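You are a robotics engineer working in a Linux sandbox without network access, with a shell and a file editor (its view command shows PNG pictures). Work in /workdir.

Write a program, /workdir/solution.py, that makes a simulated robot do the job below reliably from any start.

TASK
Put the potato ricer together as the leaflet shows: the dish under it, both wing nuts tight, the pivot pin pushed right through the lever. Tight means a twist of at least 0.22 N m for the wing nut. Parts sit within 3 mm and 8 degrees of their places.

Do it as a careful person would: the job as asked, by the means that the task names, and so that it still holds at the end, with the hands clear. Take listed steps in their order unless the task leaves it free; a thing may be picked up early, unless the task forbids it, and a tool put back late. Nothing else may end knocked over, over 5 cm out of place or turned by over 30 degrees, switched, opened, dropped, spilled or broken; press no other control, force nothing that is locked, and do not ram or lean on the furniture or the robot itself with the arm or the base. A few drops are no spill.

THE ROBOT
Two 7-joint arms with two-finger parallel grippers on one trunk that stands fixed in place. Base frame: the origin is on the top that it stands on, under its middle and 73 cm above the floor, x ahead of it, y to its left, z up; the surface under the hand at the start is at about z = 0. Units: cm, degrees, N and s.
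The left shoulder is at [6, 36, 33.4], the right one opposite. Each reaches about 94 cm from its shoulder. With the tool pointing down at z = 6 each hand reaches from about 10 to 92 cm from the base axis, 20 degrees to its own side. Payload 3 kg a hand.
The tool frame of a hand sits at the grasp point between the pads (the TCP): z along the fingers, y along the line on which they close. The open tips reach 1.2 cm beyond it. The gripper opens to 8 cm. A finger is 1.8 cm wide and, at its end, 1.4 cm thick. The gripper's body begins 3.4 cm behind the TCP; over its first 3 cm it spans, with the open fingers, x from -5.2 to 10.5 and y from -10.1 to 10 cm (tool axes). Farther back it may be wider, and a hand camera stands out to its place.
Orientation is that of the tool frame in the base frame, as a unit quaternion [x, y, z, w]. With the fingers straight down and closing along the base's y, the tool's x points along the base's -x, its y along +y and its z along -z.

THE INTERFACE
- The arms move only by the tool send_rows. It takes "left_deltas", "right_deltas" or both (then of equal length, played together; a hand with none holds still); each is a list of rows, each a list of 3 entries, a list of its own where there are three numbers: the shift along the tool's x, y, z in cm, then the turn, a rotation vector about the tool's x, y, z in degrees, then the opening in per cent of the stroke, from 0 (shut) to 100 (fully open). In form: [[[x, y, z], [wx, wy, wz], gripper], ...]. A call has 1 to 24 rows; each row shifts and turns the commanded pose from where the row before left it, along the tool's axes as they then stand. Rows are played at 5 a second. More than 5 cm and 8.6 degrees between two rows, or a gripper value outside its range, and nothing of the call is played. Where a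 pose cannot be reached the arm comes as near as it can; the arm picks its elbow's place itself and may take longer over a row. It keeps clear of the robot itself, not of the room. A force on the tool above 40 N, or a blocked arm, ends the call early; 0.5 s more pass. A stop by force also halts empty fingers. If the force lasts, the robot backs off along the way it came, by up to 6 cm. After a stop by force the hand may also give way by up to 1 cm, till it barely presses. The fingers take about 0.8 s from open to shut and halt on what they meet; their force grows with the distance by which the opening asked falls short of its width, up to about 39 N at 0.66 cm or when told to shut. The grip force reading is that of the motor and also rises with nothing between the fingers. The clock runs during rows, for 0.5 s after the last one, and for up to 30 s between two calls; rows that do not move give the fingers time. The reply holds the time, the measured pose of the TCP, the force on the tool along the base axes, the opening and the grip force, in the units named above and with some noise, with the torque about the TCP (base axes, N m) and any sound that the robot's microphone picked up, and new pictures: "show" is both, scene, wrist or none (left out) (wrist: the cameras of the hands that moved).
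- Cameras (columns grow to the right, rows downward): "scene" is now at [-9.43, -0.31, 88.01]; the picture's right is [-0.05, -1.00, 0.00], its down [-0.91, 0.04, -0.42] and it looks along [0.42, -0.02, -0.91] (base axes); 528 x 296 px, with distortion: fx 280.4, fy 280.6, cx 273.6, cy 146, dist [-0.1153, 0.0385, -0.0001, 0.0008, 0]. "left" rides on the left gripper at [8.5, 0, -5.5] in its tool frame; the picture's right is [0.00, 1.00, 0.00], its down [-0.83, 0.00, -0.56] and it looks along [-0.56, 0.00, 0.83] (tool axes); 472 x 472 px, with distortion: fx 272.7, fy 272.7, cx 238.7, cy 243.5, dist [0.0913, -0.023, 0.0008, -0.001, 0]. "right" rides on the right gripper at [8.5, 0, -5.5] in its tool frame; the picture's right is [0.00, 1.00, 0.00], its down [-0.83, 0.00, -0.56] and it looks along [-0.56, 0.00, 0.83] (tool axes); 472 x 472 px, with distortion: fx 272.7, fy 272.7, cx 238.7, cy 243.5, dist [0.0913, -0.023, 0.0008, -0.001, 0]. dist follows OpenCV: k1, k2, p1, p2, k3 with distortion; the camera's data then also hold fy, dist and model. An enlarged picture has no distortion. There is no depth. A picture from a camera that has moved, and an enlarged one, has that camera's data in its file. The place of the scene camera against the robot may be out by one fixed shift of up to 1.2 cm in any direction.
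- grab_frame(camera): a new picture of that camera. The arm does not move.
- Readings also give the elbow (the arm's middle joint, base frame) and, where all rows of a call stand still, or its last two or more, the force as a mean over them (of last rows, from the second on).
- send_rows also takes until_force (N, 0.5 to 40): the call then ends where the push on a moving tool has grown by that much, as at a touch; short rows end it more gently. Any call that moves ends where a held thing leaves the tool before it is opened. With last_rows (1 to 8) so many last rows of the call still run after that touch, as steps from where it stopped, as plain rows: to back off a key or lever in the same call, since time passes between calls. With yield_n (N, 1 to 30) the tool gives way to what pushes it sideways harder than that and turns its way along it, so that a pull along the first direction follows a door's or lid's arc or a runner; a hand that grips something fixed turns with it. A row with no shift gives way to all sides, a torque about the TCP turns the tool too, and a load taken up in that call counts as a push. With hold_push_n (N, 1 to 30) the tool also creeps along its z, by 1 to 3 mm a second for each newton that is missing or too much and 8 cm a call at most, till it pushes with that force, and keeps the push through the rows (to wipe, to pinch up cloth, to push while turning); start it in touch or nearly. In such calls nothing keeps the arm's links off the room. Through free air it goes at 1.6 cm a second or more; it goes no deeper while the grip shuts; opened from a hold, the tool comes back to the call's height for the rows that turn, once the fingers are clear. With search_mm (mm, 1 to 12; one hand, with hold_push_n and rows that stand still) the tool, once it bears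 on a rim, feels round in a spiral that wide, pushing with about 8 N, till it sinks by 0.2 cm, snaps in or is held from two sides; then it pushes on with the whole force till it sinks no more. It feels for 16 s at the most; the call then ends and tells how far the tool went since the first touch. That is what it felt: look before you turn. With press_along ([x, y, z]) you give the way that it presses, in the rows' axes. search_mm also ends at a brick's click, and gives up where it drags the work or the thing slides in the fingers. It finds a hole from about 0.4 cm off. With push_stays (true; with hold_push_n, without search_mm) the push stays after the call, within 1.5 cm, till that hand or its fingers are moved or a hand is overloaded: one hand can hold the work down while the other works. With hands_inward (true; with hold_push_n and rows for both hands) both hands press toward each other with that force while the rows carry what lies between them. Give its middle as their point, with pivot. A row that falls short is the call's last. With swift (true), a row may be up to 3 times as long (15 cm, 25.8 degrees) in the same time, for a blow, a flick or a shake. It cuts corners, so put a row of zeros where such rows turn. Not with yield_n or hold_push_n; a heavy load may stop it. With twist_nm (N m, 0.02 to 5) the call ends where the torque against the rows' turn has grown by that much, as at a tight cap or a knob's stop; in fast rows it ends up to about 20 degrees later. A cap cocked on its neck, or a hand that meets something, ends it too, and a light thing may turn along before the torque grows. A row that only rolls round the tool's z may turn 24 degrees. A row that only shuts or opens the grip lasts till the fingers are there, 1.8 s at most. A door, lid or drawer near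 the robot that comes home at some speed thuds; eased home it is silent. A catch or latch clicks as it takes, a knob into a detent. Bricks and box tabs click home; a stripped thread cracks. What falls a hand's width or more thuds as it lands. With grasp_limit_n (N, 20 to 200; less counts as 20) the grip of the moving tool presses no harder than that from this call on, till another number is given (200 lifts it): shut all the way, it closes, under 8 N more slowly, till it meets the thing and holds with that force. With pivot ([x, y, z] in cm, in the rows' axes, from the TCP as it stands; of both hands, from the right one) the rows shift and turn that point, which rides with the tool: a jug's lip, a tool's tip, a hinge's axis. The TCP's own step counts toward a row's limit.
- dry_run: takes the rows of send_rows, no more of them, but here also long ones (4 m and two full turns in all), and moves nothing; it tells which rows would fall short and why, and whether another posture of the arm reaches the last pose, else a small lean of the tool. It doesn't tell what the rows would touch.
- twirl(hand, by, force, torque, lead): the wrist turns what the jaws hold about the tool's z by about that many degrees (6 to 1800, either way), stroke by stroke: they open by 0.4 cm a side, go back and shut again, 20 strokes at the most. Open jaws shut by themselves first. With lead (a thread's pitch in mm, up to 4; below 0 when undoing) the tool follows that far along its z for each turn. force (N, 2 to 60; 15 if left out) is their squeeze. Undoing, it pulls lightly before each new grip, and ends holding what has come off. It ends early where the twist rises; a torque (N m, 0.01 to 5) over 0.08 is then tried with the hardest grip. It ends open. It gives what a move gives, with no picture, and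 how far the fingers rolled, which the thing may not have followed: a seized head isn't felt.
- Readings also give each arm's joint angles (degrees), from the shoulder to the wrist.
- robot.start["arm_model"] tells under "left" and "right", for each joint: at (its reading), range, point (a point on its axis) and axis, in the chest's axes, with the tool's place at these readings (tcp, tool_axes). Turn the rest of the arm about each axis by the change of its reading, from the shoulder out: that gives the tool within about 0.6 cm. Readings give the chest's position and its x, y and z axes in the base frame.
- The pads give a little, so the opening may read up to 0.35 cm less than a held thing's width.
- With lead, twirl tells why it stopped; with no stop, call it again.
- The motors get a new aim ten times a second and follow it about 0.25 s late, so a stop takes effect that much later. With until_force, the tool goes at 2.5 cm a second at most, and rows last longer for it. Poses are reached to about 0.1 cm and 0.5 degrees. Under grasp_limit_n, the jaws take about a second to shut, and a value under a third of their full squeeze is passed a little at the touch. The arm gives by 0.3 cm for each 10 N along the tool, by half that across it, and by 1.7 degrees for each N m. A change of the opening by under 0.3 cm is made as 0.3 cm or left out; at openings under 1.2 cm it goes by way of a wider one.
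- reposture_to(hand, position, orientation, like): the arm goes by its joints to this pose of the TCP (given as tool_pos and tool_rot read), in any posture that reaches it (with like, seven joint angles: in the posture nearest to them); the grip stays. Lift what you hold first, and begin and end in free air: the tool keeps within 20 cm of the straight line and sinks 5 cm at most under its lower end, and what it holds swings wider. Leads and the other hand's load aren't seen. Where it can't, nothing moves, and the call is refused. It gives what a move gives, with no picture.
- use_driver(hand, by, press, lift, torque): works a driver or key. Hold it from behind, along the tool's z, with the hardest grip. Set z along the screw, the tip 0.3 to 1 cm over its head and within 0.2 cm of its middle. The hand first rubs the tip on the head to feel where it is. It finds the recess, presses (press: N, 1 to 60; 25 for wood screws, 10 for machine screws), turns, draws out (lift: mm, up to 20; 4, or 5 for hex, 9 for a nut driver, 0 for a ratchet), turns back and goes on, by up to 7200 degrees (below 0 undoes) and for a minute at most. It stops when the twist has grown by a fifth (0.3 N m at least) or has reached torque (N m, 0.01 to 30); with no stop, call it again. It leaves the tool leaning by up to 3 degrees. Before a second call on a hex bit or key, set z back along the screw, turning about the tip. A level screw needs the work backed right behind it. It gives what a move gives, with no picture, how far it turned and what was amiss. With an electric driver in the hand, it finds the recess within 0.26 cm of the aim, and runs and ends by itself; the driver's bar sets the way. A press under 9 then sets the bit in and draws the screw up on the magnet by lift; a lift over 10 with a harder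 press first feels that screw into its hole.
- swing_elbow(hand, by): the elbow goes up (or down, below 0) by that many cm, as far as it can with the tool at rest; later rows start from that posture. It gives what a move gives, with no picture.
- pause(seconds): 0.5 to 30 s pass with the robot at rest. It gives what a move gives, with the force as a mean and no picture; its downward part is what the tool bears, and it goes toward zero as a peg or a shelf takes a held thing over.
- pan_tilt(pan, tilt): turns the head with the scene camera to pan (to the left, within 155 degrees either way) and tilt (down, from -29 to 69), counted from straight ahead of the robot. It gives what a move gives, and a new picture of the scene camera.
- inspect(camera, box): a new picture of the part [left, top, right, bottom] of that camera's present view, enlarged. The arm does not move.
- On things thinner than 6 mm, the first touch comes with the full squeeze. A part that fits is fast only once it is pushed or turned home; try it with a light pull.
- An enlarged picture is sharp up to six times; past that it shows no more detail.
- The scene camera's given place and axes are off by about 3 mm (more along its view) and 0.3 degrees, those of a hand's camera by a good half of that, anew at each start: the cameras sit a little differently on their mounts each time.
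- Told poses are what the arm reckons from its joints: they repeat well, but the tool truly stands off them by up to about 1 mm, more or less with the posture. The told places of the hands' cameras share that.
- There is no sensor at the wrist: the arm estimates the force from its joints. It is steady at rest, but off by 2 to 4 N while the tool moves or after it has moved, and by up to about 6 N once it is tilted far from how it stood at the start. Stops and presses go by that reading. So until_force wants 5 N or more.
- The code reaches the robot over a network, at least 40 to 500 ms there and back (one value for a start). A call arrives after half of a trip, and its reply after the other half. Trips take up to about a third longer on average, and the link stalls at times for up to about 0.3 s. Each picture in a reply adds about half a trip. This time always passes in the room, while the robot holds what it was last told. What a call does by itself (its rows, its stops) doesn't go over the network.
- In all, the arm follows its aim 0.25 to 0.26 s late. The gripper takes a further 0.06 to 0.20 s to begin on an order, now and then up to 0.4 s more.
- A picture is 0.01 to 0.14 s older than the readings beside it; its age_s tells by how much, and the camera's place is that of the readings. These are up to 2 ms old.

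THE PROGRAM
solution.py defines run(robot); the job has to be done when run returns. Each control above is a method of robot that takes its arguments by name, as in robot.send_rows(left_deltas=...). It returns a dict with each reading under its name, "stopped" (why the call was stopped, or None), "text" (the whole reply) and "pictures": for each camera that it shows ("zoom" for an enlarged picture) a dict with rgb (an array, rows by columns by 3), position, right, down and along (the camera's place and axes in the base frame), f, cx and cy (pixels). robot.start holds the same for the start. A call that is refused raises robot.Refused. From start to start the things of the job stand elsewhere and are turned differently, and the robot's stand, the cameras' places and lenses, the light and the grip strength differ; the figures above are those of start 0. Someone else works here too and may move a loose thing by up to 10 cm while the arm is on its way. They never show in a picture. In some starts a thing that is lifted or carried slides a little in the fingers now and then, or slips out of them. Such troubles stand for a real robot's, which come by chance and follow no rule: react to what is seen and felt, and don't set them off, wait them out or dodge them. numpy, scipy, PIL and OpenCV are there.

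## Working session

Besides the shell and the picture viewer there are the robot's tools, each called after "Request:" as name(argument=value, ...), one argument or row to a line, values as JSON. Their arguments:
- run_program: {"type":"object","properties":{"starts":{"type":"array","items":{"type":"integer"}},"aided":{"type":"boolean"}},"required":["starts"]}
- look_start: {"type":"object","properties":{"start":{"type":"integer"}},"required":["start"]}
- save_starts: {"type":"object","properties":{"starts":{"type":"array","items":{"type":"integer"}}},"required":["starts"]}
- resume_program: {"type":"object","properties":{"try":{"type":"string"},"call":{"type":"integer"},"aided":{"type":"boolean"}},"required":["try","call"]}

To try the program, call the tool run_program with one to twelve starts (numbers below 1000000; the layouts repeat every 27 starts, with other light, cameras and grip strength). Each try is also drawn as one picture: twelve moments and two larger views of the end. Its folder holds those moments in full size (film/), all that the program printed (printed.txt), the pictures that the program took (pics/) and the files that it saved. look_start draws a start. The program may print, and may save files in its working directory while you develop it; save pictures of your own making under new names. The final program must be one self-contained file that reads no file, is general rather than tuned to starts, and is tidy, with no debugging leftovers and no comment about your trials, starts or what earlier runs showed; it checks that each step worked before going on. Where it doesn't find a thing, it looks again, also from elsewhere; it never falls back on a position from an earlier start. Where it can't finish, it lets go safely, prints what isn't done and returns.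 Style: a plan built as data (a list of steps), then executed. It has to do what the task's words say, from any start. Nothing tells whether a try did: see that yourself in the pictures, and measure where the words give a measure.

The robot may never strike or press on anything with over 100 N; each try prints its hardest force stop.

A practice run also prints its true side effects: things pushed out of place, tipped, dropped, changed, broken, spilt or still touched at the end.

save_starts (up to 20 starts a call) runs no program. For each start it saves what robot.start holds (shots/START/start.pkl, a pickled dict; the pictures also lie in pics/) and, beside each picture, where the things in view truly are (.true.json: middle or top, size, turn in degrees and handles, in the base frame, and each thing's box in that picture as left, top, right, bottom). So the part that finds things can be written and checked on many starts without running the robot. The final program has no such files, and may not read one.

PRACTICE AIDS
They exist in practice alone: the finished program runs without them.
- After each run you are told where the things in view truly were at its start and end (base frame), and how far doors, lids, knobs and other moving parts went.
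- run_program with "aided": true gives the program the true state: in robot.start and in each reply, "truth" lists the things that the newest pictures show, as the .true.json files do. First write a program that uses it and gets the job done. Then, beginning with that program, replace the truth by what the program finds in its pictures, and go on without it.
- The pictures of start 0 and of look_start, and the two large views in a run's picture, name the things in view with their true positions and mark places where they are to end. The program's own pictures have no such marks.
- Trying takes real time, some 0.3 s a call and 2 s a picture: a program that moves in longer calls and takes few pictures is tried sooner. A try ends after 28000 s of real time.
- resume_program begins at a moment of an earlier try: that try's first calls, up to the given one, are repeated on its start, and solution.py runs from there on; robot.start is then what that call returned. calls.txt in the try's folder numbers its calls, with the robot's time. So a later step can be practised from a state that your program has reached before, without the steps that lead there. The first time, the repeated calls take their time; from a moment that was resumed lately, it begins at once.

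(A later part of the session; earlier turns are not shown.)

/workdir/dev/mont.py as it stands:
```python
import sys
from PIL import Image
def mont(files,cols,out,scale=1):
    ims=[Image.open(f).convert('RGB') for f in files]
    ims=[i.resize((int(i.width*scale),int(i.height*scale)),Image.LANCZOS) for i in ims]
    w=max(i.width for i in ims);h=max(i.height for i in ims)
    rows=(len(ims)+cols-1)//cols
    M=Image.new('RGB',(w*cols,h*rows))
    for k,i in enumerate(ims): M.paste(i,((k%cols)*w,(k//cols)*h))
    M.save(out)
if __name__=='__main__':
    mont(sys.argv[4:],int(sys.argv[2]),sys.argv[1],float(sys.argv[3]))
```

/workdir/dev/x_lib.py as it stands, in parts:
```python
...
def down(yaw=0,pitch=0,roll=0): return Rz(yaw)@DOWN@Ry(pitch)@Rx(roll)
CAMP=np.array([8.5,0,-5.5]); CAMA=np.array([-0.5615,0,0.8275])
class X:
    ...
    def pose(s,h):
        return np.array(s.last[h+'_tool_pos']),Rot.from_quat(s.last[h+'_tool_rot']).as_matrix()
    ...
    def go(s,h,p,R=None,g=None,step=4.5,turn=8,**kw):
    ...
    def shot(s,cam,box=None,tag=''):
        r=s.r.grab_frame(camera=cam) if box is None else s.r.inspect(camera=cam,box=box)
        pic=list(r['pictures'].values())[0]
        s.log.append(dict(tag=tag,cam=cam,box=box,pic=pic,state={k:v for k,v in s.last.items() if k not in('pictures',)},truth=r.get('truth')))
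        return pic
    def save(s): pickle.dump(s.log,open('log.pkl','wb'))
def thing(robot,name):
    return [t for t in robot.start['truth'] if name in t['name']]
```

View /workdir/tmp/m1.png

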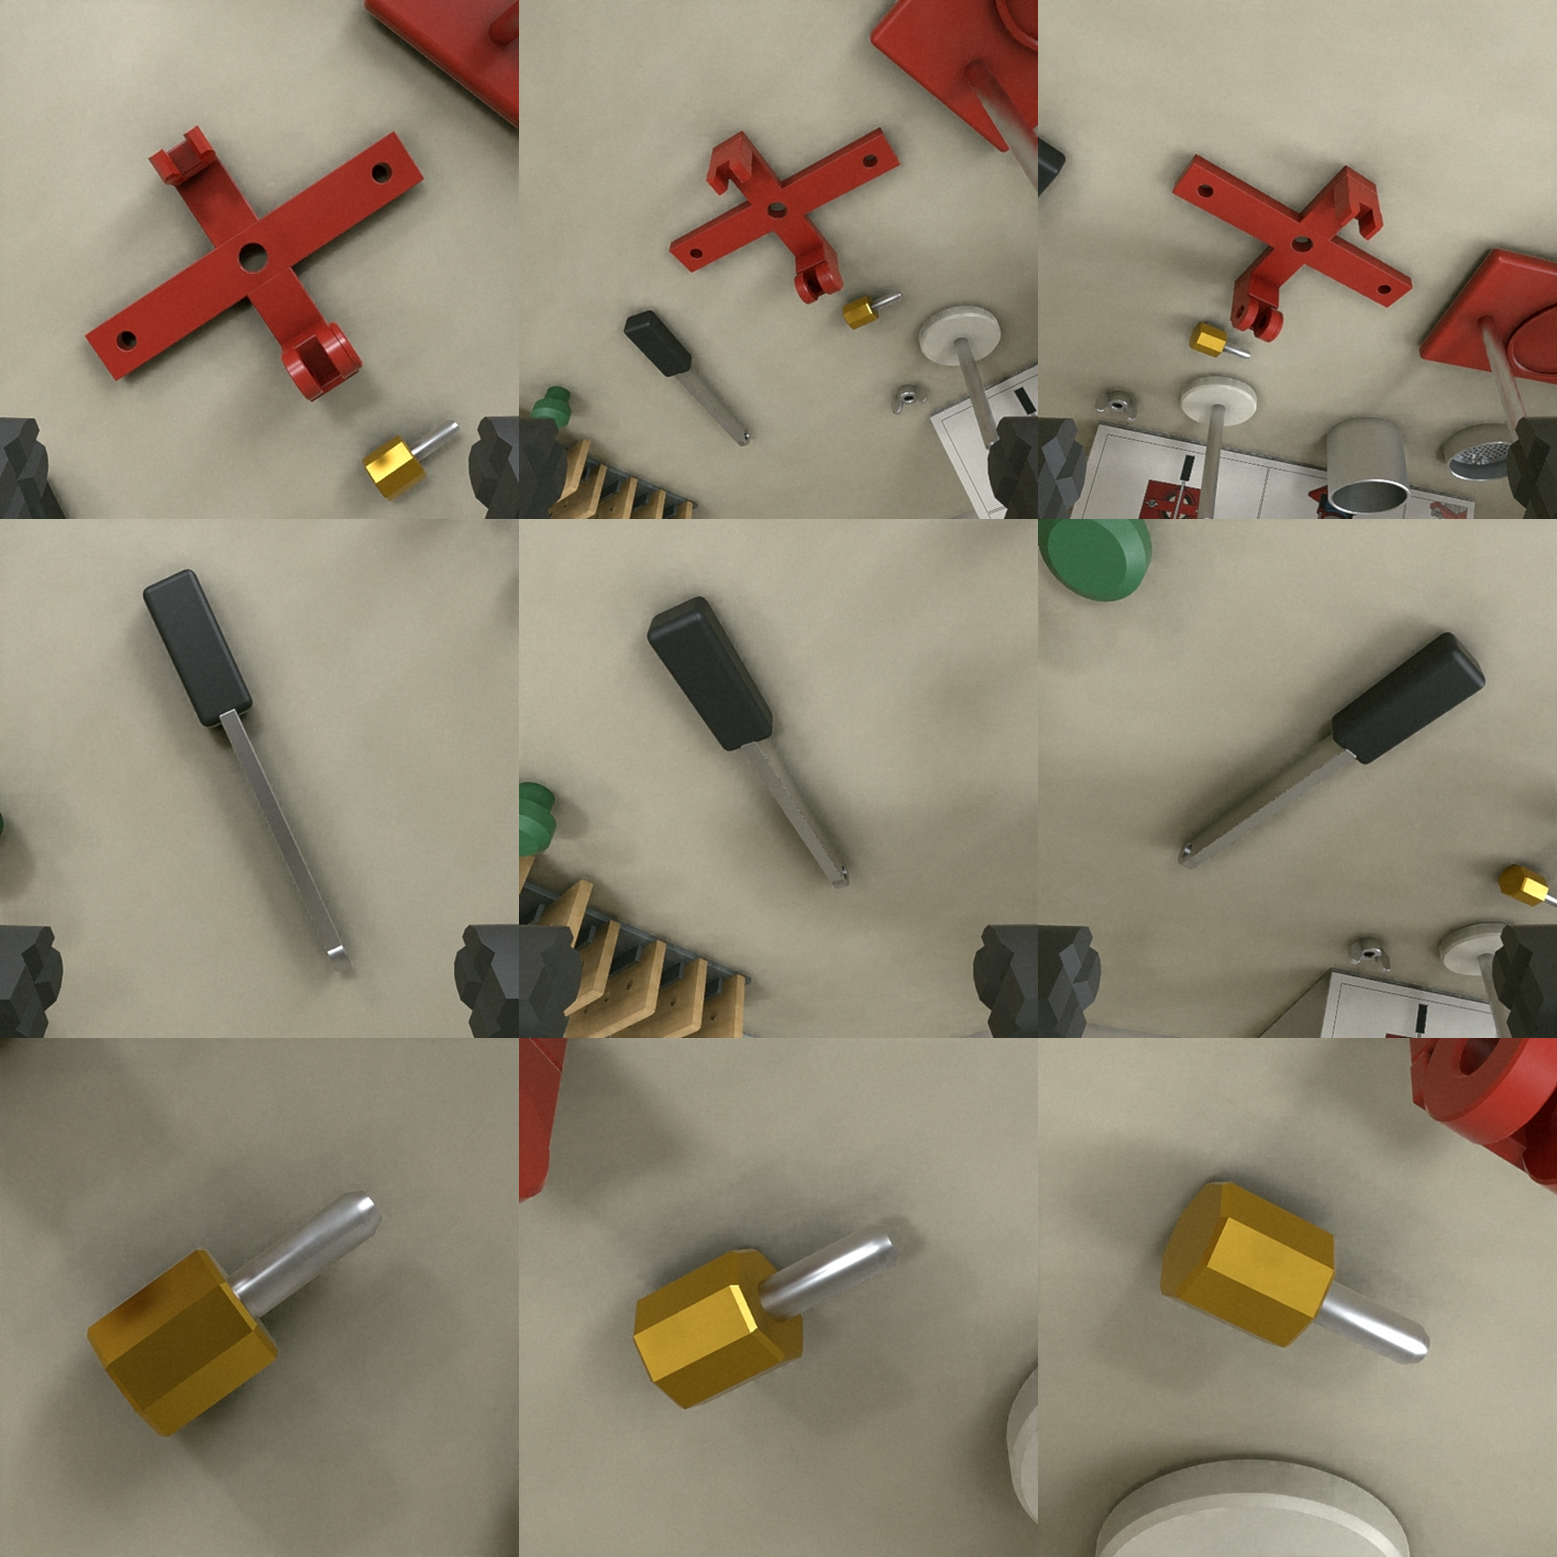

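View /workdir/tmp/m2.png

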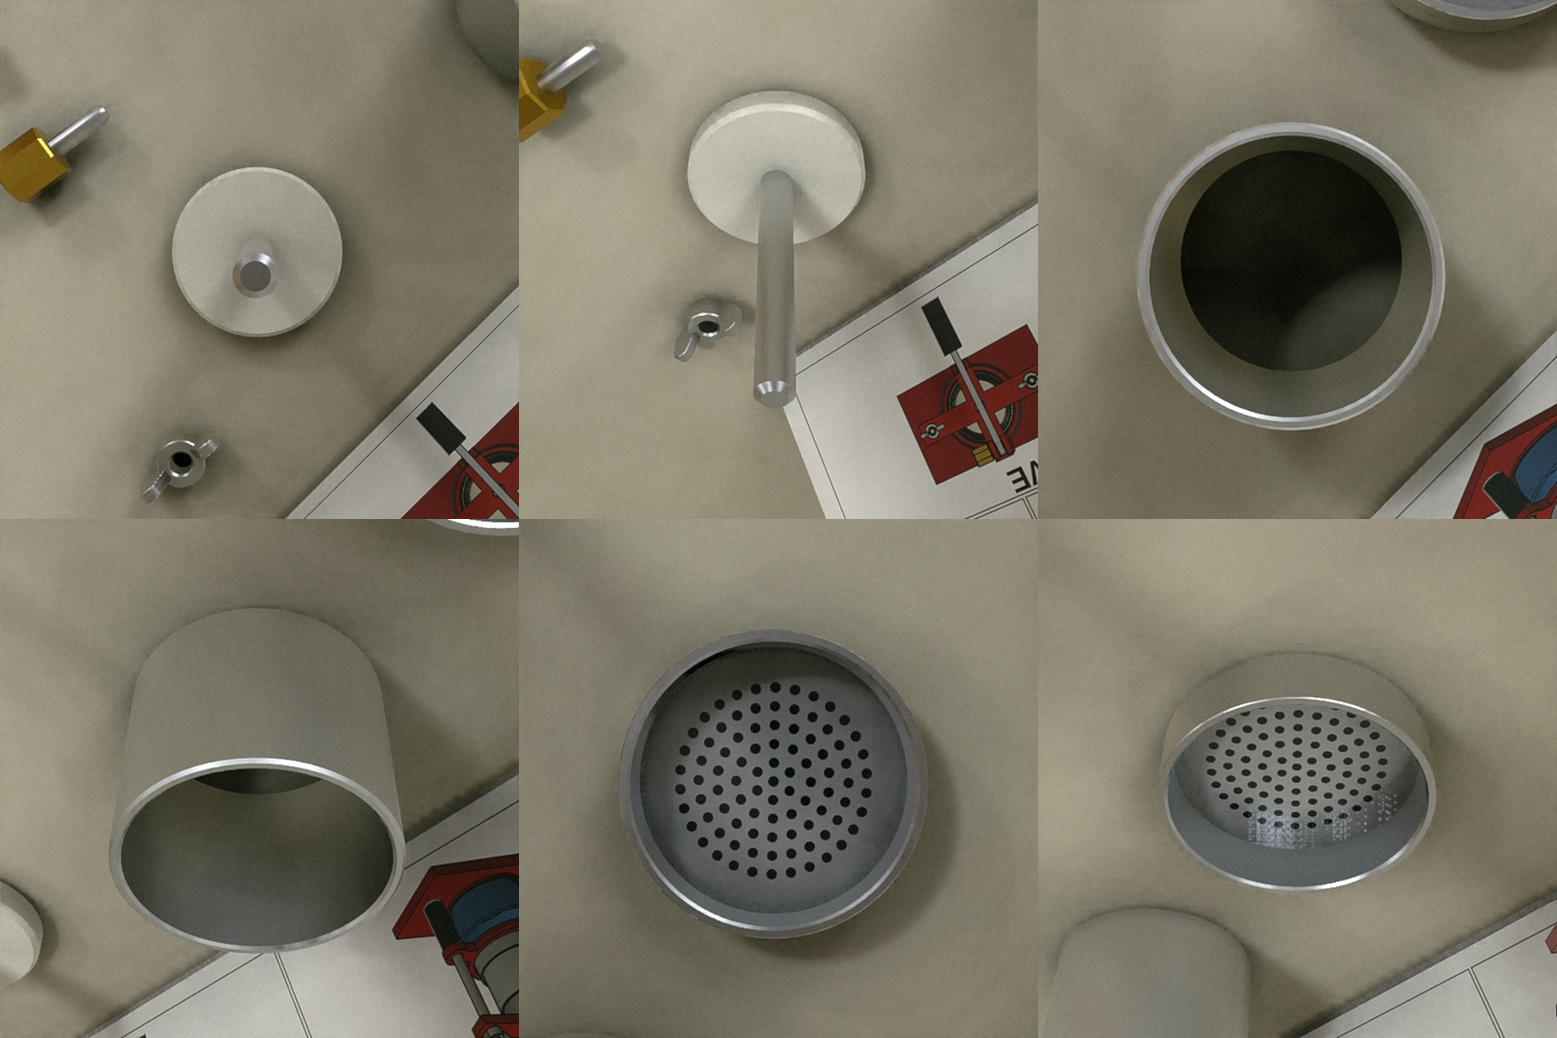

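```bash
cd /workdir; cat > dev/e2.py <<'E'
def run(robot):
    x=X(robot)
    h='left'
    def look(h,c,dist,yaw,pitch,zb,tag,safe=28,zmin=0):
        c=np.array(c,float);R=down(yaw,pitch)
        p,_=x.pose(h)
        tp=c-R@CAMA*dist-R@CAMP
        if tp[2]<zmin: tp=tp-R@CAMA*(zmin-tp[2])/-(R@CAMA)[2]
        if np.linalg.norm(p[:2]-tp[:2])>.5:
            if p[2]<safe-1: x.go(h,[p[0],p[1],safe])
            x.go(h,[tp[0],tp[1],max(tp[2],safe)],R)
        x.go(h,tp,R)
        x.shot(h,[238-zb,243-zb,238+zb,243+zb],tag)
    T=lambda n,i=0: np.array(thing(robot,n)[i]['centre'])
    # leaflet
    R=down(0,0)
    x.go(h,[45,-7,28],R)
    x.go(h,[42,-7,20],down(0,-10))
    x.shot(h,None,'leaf')
    for b in ([236,40,472,276],[120,40,356,276],[0,40,236,276],[0,180,236,416],[120,180,356,416],[236,180,472,416]):
        x.shot(h,b,'leaf')
    look(h,T('cradle'),22,0,33,125,'cradle')
    look(h,T('cradle'),22,0,0,125,'cradle')
    look(h,T('spacer',1),19,0,33,45,'spacer')
    look(h,T('spacer',1),19,-40,-15,60,'spacer',zmin=9)
    look(h,T('wing',0),17,0,33,40,'nut')
    look(h,T('wing',0),17,10,-15,40,'nut')
    look(h,T('dish'),26,-60,20,80,'dish',zmin=12)
    look(h,T('dish'),26,-60,-15,80,'dish',zmin=12)
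    s=T('stand'); a=np.radians(thing(robot,'stand')[0]['yaw']); u=np.array([np.cos(a),np.sin(a),0])
    look(h,s*[1,1,0],36,-90,30,100,'stand',zmin=25)
    look(h,s*[1,1,0]+[0,0,17]-7*u,20,-90,-15,45,'post1',zmin=21)
    look(h,s*[1,1,0]+[0,0,17]+7*u,20,-90,-15,45,'post2',zmin=22)
    look(h,s*[1,1,0]+[0,0,10],30,-130,-10,130,'stand',zmin=24)
    # the other gripper
    x.go(h,[35,5,35],down(-90,-55))
    x.go('right',[36,-28,32],down(0))
    x.shot(h,None,'hand')
    x.go('right',[36,-28,32],down(90))
    x.shot(h,None,'hand')
    x.shot('scene',None,'hand')
    x.save()
E
cat dev/x_lib.py dev/e2.py > solution.py
```

```text
(no output)
```

Request:
run_program(
  starts=[7],
  aided=true,
)

```text
start 7: the program ran to its end; ended at 64 s after 60 calls; force stops 0; side effects: none; picture: runs/006_start7/film.png
truly, at the start (base frame, cm): ricer stand middle [23.7, -15.9, 9.2], turned -93.0 degrees; mash dish middle [17.0, 2.1, 2.2], turned -79.0 degrees; spacer tube middle [22.1, 11.1, 2.8], turned -106.0 degrees; spacer tube middle [30.3, 13.9, 2.8], turned -76.0 degrees; ricer cradle middle [41.2, 8.2, 0.5], turned -83.0 degrees; ricing sieve middle [38.6, -9.0, 1.0], turned -99.0 degrees; ricer barrel middle [40.4, -22.7, 3.0], turned -99.0 degrees; ricer plunger middle [42.1, -32.5, 5.5], turned -102.0 degrees; ricer bridge middle [24.9, -36.2, 2.4], turned -87.0 degrees; ricer lever middle [34.3, -55.9, 0.9], turned -58.0 degrees; pivot pin middle [39.1, -43.2, 1.0], turned -121.0 degrees; wing nut middle [34.8, 23.7, 1.0], turned -79.0 degrees; wing nut middle [49.2, -44.1, 1.0], turned -97.0 degrees; ricer leaflet middle [59.6, -6.9, 13.3], turned -89.0 degrees; green lid knob middle [23.5, -67.5, 1.7], turned -180.0 degrees
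truly, at the end (base frame, cm): ricer stand middle [23.7, -15.9, 9.2], turned -93.0 degrees; mash dish middle [17.0, 2.1, 2.2], turned -79.0 degrees; spacer tube middle [22.1, 11.1, 2.8], turned -106.0 degrees; spacer tube middle [30.3, 13.9, 2.8], turned -76.0 degrees; ricer cradle middle [41.2, 8.2, 0.5], turned -83.0 degrees; ricing sieve middle [38.6, -9.0, 1.0], turned -99.0 degrees; ricer barrel middle [40.4, -22.7, 3.0], turned -99.0 degrees; ricer plunger middle [42.1, -32.5, 5.5], turned -102.0 degrees; ricer bridge middle [24.9, -36.2, 2.4], turned -87.0 degrees; ricer lever middle [34.3, -55.9, 0.9], turned -58.0 degrees; pivot pin middle [39.1, -43.2, 1.0], turned -121.0 degrees; wing nut middle [34.8, 23.7, 1.0], turned -79.0 degrees; wing nut middle [49.2, -44.1, 1.0], turned -97.0 degrees; ricer leaflet middle [59.6, -6.9, 13.3], turned -89.0 degrees
.0] F [0.6, -1.1, 1.3] t 31.1
go left [31.62 23.14  9.  ] err [ 0.12 -0.12 12.19] 0.54 [-23.4, -98.7, 76.6, 173.8, 79.3, 85.5, -6.8] F [-0.5, -2.2, 0.2] t 32.2
go left [31.74 23.02 28.  ] err [0.01 0.09 0.01] 0.2 [-24.6, -90.3, 57.9, 169.5, 59.9, 81.4, -5.4] F [0.2, -0.7, 0.2] t 33.5
go left [16.87  2.32 28.  ] err [-0.07 -0.1  -0.05] 0.25 [-9.0, -58.0, 68.1, 139.4, 43.0, 95.8, -30.7] F [2.3, -3.2, 0.2] t 36.1
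go left [16.87  2.32 19.34] err [ 0.03  0.12 -0.02] 0.36 [-10.4, -49.1, 79.7, 145.4, 46.6, 80.1, -27.7] F [-0.4, -3.0, -1.0] t 37.1
go left [16.9   2.44 28.  ] err [ 0.03  0.02 -0.02] 0.52 [-5.0, -51.4, 66.2, 140.7, 39.3, 91.1, -26.3] F [-1.2, -2.4, 1.4] t 38.3
go left [11.98 10.79 28.  ] err [ 0.01 -0.04  0.04] 0.52 [134.2, -98.8, -50.6, 174.0, -65.4, 96.8, 66.7] F [1.5, -1.0, 1.0] t 43.1
go left [11.98 10.79 16.09] err [ 0.06 -0.04 11.8 ] 0.38 [134.4, -98.8, -51.0, 173.9, -65.7, 97.0, 66.9] F [0.4, -2.5, 1.5] t 43.9
go left [ 23.7 -17.9  28. ] err [-1.6   3.86 -0.16] 7.13 [129.9, 25.7, -63.0, 106.4, 13.2, 84.8, -24.8] F [-1.9, -1.8, -1.0] t 47.2
go left [ 23.7  -17.9   26.89] err [-1.6   3.88  0.97] 7.36 [130.0, 25.6, -63.1, 106.5, 13.1, 84.8, -24.8] F [-1.9, -1.8, -1.0] t 48.0
go left [24.07 -3.41 28.  ] err [-0.05  0.01  0.03] 0.53 [119.7, -38.0, -57.9, 151.8, -38.8, 42.1, 1.2] F [-1.3, -1.8, 0.4] t 49.9
go left [24.07 -3.41 26.97] err [-0.04  0.01  0.01] 0.17 [120.1, -36.4, -59.1, 152.4, -38.8, 40.2, 1.5] F [-0.6, -0.5, 1.1] t 50.7
go left [24.03 -3.4  28.  ] err [0.05 0.05 0.  ] 0.0 [119.3, -37.6, -57.6, 151.8, -38.2, 42.1, 1.3] F [-0.5, 0.1, -0.1] t 51.9
go left [ 23.33 -17.39  28.  ] err [ 0.07 -0.04 -0.09] 0.66 [163.4, -16.6, -91.1, 130.1, -19.1, 37.2, -5.6] F [-0.4, -1.5, 1.1] t 53.3
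go left [ 23.33 -17.39  26.97] err [-0.02  0.08  0.05] 0.32 [164.0, -20.6, -91.8, 131.2, -26.8, 36.1, -0.4] F [-0.2, -1.1, 0.0] t 54.3
go left [31.14 -7.03 28.  ] err [ 0.05 -0.06 -0.05] 0.64 [142.1, -40.8, -79.5, 132.7, -37.1, 57.2, -45.2] F [-1.2, -0.9, 0.5] t 56.3
go left [31.14 -7.03 27.58] err [ 0.02  0.   -0.01] 0.49 [142.3, -40.0, -79.8, 133.1, -37.4, 56.6, -44.3] F [-0.4, 1.3, -1.2] t 57.1
go left [35.  5. 35.] err [-0.01  0.    0.07] 0.2 [97.9, -65.9, -70.9, 162.7, -41.9, 19.5, -27.0] F [-2.1, -0.6, 1.8] t 59.6
go right [ 36. -28.  32.] err [0.   0.05 0.04] 0.34 [5.1, -44.3, 9.5, 159.3, 7.0, 64.9, 8.9] F [-2.2, -0.3, 1.0] t 60.8
go right [ 36. -28.  32.] err [0.02 0.   0.01] 0.4 [25.5, -44.4, -10.1, 159.3, -7.5, 64.9, -68.8] F [-1.5, -0.3, 1.5] t 64.0
```

```bash
cd /workdir; P=runs/006_start7/pics; ls $P/*.png | wc -l;  python3 dev/mont.py tmp/m1.png 3 1.1 $(ls $P/*zoom.png | head -6); python3 dev/mont.py tmp/m2.png 4 0.85 $(ls $P/*zoom.png | tail -12); python3 dev/mont.py tmp/m3.png 3 1 $(ls $P/*left.png | tail -2) $(ls $P/*scene.png | tail -1)
```

```text
25
```

View /workdir/tmp/m1.png

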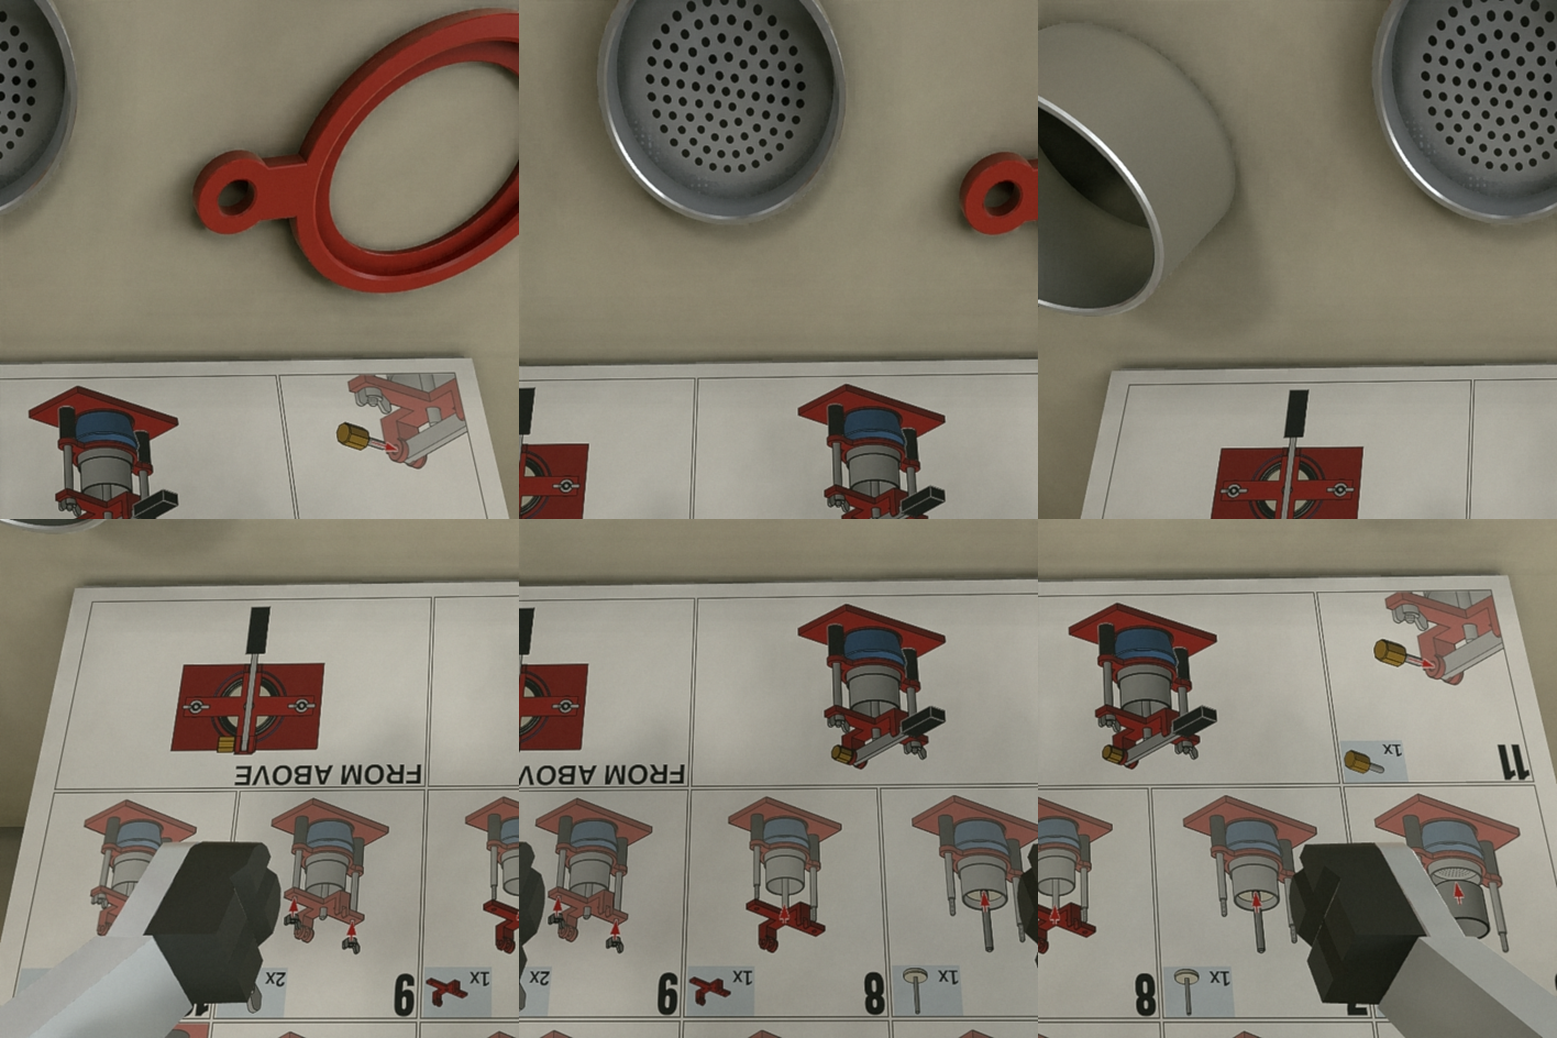

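View /workdir/tmp/m2.png

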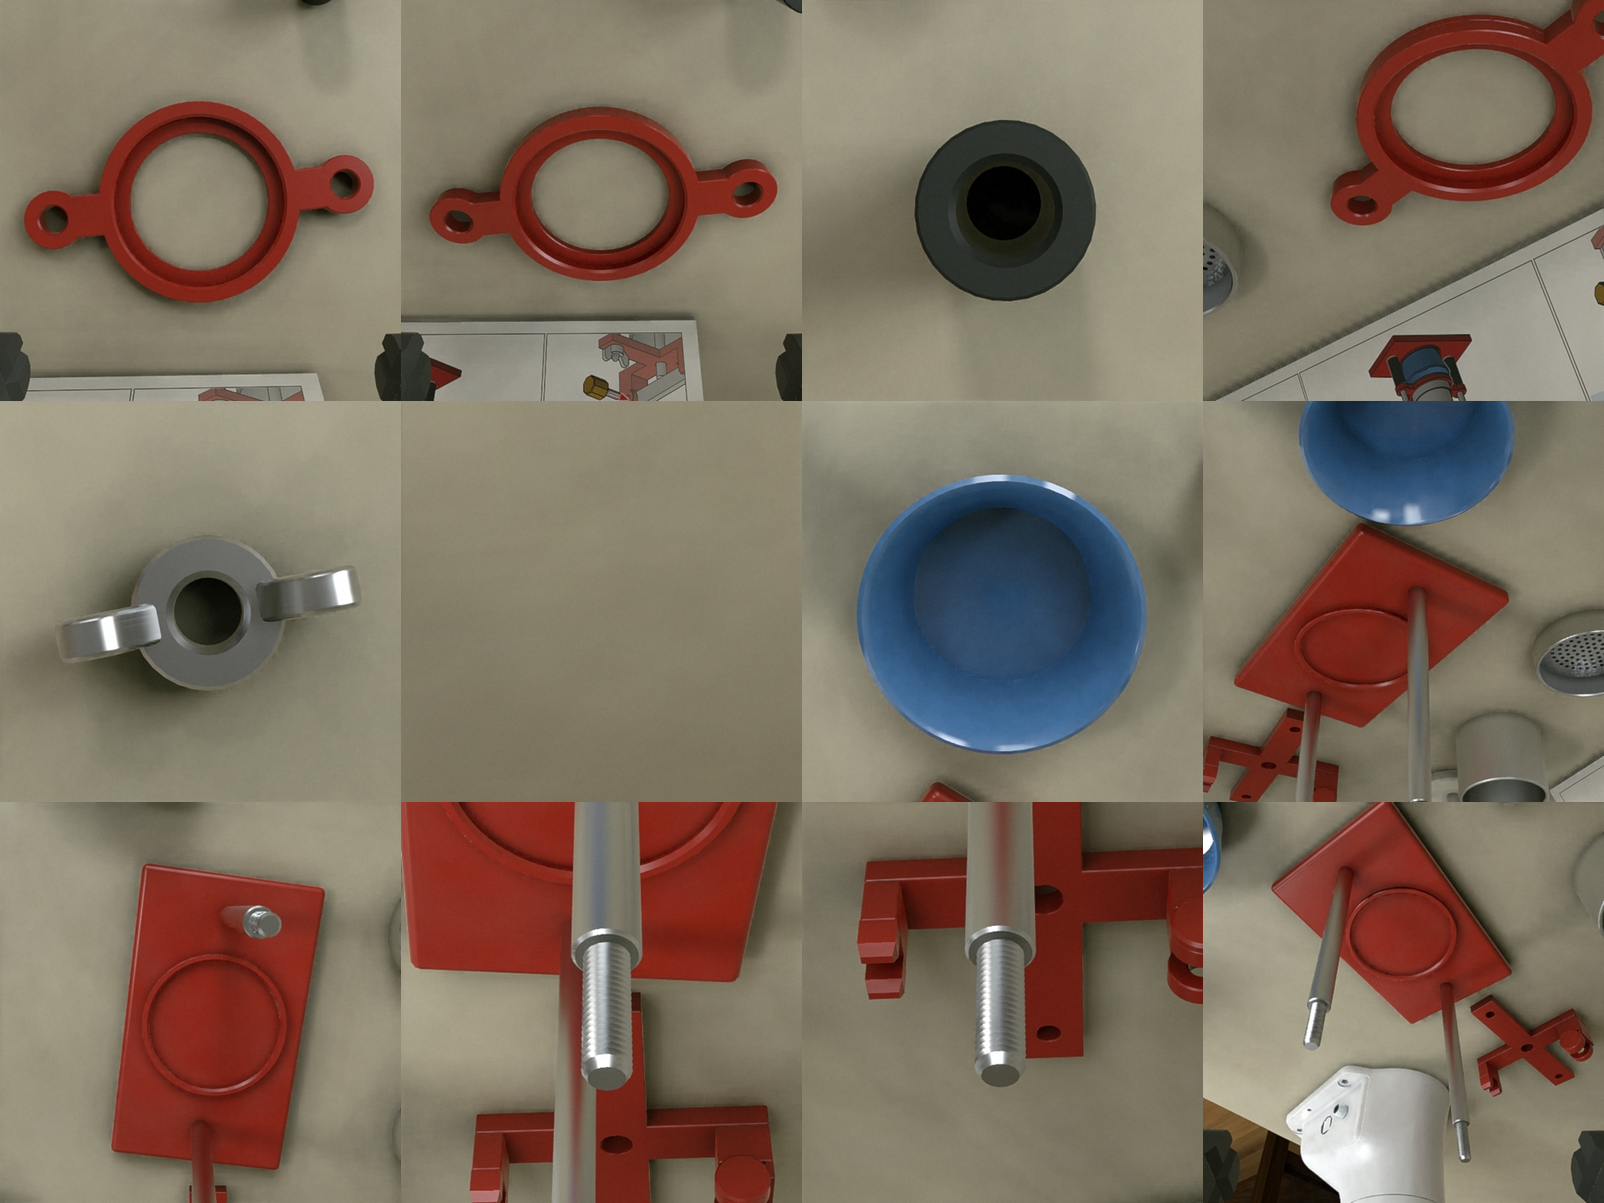

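View /workdir/tmp/m3.png

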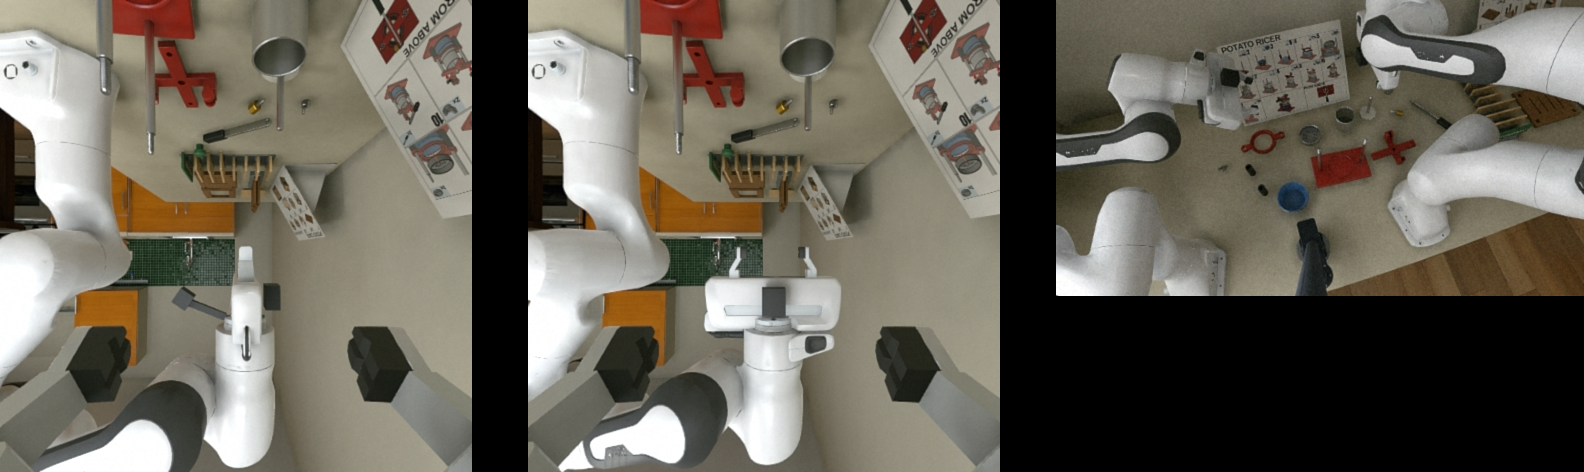

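```bash
cd /workdir; cat > dev/meas.py <<'E'
import numpy as np, cv2, pickle
def proj(pic,P):
    d=np.asarray(P,float)-pic['position']
    z=d@pic['along']; x=d@pic['right']/z; y=d@pic['down']/z
    if 'dist' in pic:
        k1,k2,p1,p2,k3=pic['dist']; r2=x*x+y*y; k=1+k1*r2+k2*r2*r2
        x,y=x*k+2*p1*x*y+p2*(r2+2*x*x),y*k+p1*(r2+2*y*y)+2*p2*x*y
    return np.stack([pic['f']*x+pic['cx'],pic.get('fy',pic['f'])*y+pic['cy']],-1)
def rect(pic,o,a,b,ra,rb,ppc=60,grid=1.0):
    """view of plane o + s a + t b; s to the right, t up"""
    s=np.arange(ra[0],ra[1],1/ppc); t=np.arange(rb[1],rb[0],-1/ppc)
    P=np.array(o,float)+s[None,:,None]*np.array(a,float)+t[:,None,None]*np.array(b,float)
    uv=proj(pic,P).astype(np.float32)
    im=cv2.remap(pic['rgb'],uv[...,0],uv[...,1],cv2.INTER_CUBIC)
    im=np.clip(255*(im/255.)**0.75,0,255).astype(np.uint8)
    ov=im.copy()
    for g in np.arange(np.ceil(ra[0]/grid)*grid,ra[1],grid):
        x=int(round((g-ra[0])*ppc)); cv2.line(ov,(x,0),(x,im.shape[0]),(0,255,255),1)
    for g in np.arange(np.ceil(rb[0]/grid)*grid,rb[1],grid):
        y=int(round((rb[1]-g)*ppc)); cv2.line(ov,(0,y),(im.shape[1],y),(0,255,255),1)
    im=cv2.addWeighted(im,.7,ov,.3,0)
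    for g in np.arange(np.ceil(ra[0]),ra[1],1): cv2.putText(im,'%g'%g,(int((g-ra[0])*ppc)+2,12),0,.4,(255,255,0),1)
    for g in np.arange(np.ceil(rb[0]),rb[1],1): cv2.putText(im,'%g'%g,(2,int((rb[1]-g)*ppc)-2),0,.4,(255,255,0),1)
    return im
def axes(yaw):
    a=np.radians(yaw); return np.array([np.cos(a),np.sin(a),0]),np.array([-np.sin(a),np.cos(a),0]),np.array([0,0,1.])
def save(f,ims,horizontal=True):
    if horizontal:
        H=max(i.shape[0] for i in ims); M=np.hstack([np.pad(i,((0,H-i.shape[0]),(0,4),(0,0))) for i in ims])
    else:
        W=max(i.shape[1] for i in ims); M=np.vstack([np.pad(i,((0,4),(0,W-i.shape[1]),(0,0))) for i in ims])
    if f: cv2.imwrite(f,M[...,::-1])
    return M
E
python3 - <<'E'
import sys; sys.path.insert(0,'dev')
from meas import *
A=pickle.load(open('runs/005_start0/log.pkl','rb')); B=pickle.load(open('runs/006_start7/log.pkl','rb'))
print([(i,l['tag']) for i,l in enumerate(A)]); print([(i,l['tag']) for i,l in enumerate(B)])
u,v,w=axes(-57)
i1=rect(A[0]['pic'],[42.5,-31.4,1.0],u,v,(-9,9),(-7,7),50)
u,v,w=axes(-83)
i2=rect(B[7]['pic'],[41.2,8.2,1.0],u,v,(-9,9),(-5.5,5.5),50)
u,v,w=axes(-66)
i3=rect(A[3]['pic'],[62.2,-38.8,1.8],v,-u,(-10.5,10.5),(-2,2),70)
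u,v,w=axes(-54)
i4=rect(A[6]['pic'],[51.5,-24,1.0],u,v,(-3,3),(-1.5,1.5),110,.5)
u,v,w=axes(-79)
i5=rect(B[11]['pic'],[34.8,23.7,1.0],u,v,(-2.5,2.5),(-1.5,1.5),110,.5)
i6=rect(B[9]['pic'],[30.3,13.9,5.5],u,v,(-1.5,1.5),(-1.5,1.5),110,.5)
save('tmp/m1.png',[save(None,[i1,i2]),i3,save(None,[i4,i5,i6])],False)
E
```

```text
[(0, 'bridge'), (1, 'bridge'), (2, 'bridge'), (3, 'lever'), (4, 'lever'), (5, 'lever'), (6, 'pin'), (7, 'pin'), (8, 'pin'), (9, 'plunger'), (10, 'plunger'), (11, 'barrel'), (12, 'barrel'), (13, 'sieve'), (14, 'sieve')]
[(0, 'leaf'), (1, 'leaf'), (2, 'leaf'), (3, 'leaf'), (4, 'leaf'), (5, 'leaf'), (6, 'leaf'), (7, 'cradle'), (8, 'cradle'), (9, 'spacer'), (10, 'spacer'), (11, 'nut'), (12, 'nut'), (13, 'dish'), (14, 'dish'), (15, 'stand'), (16, 'post1'), (17, 'post2'), (18, 'stand'), (19, 'hand'), (20, 'hand'), (21, 'hand')]
```

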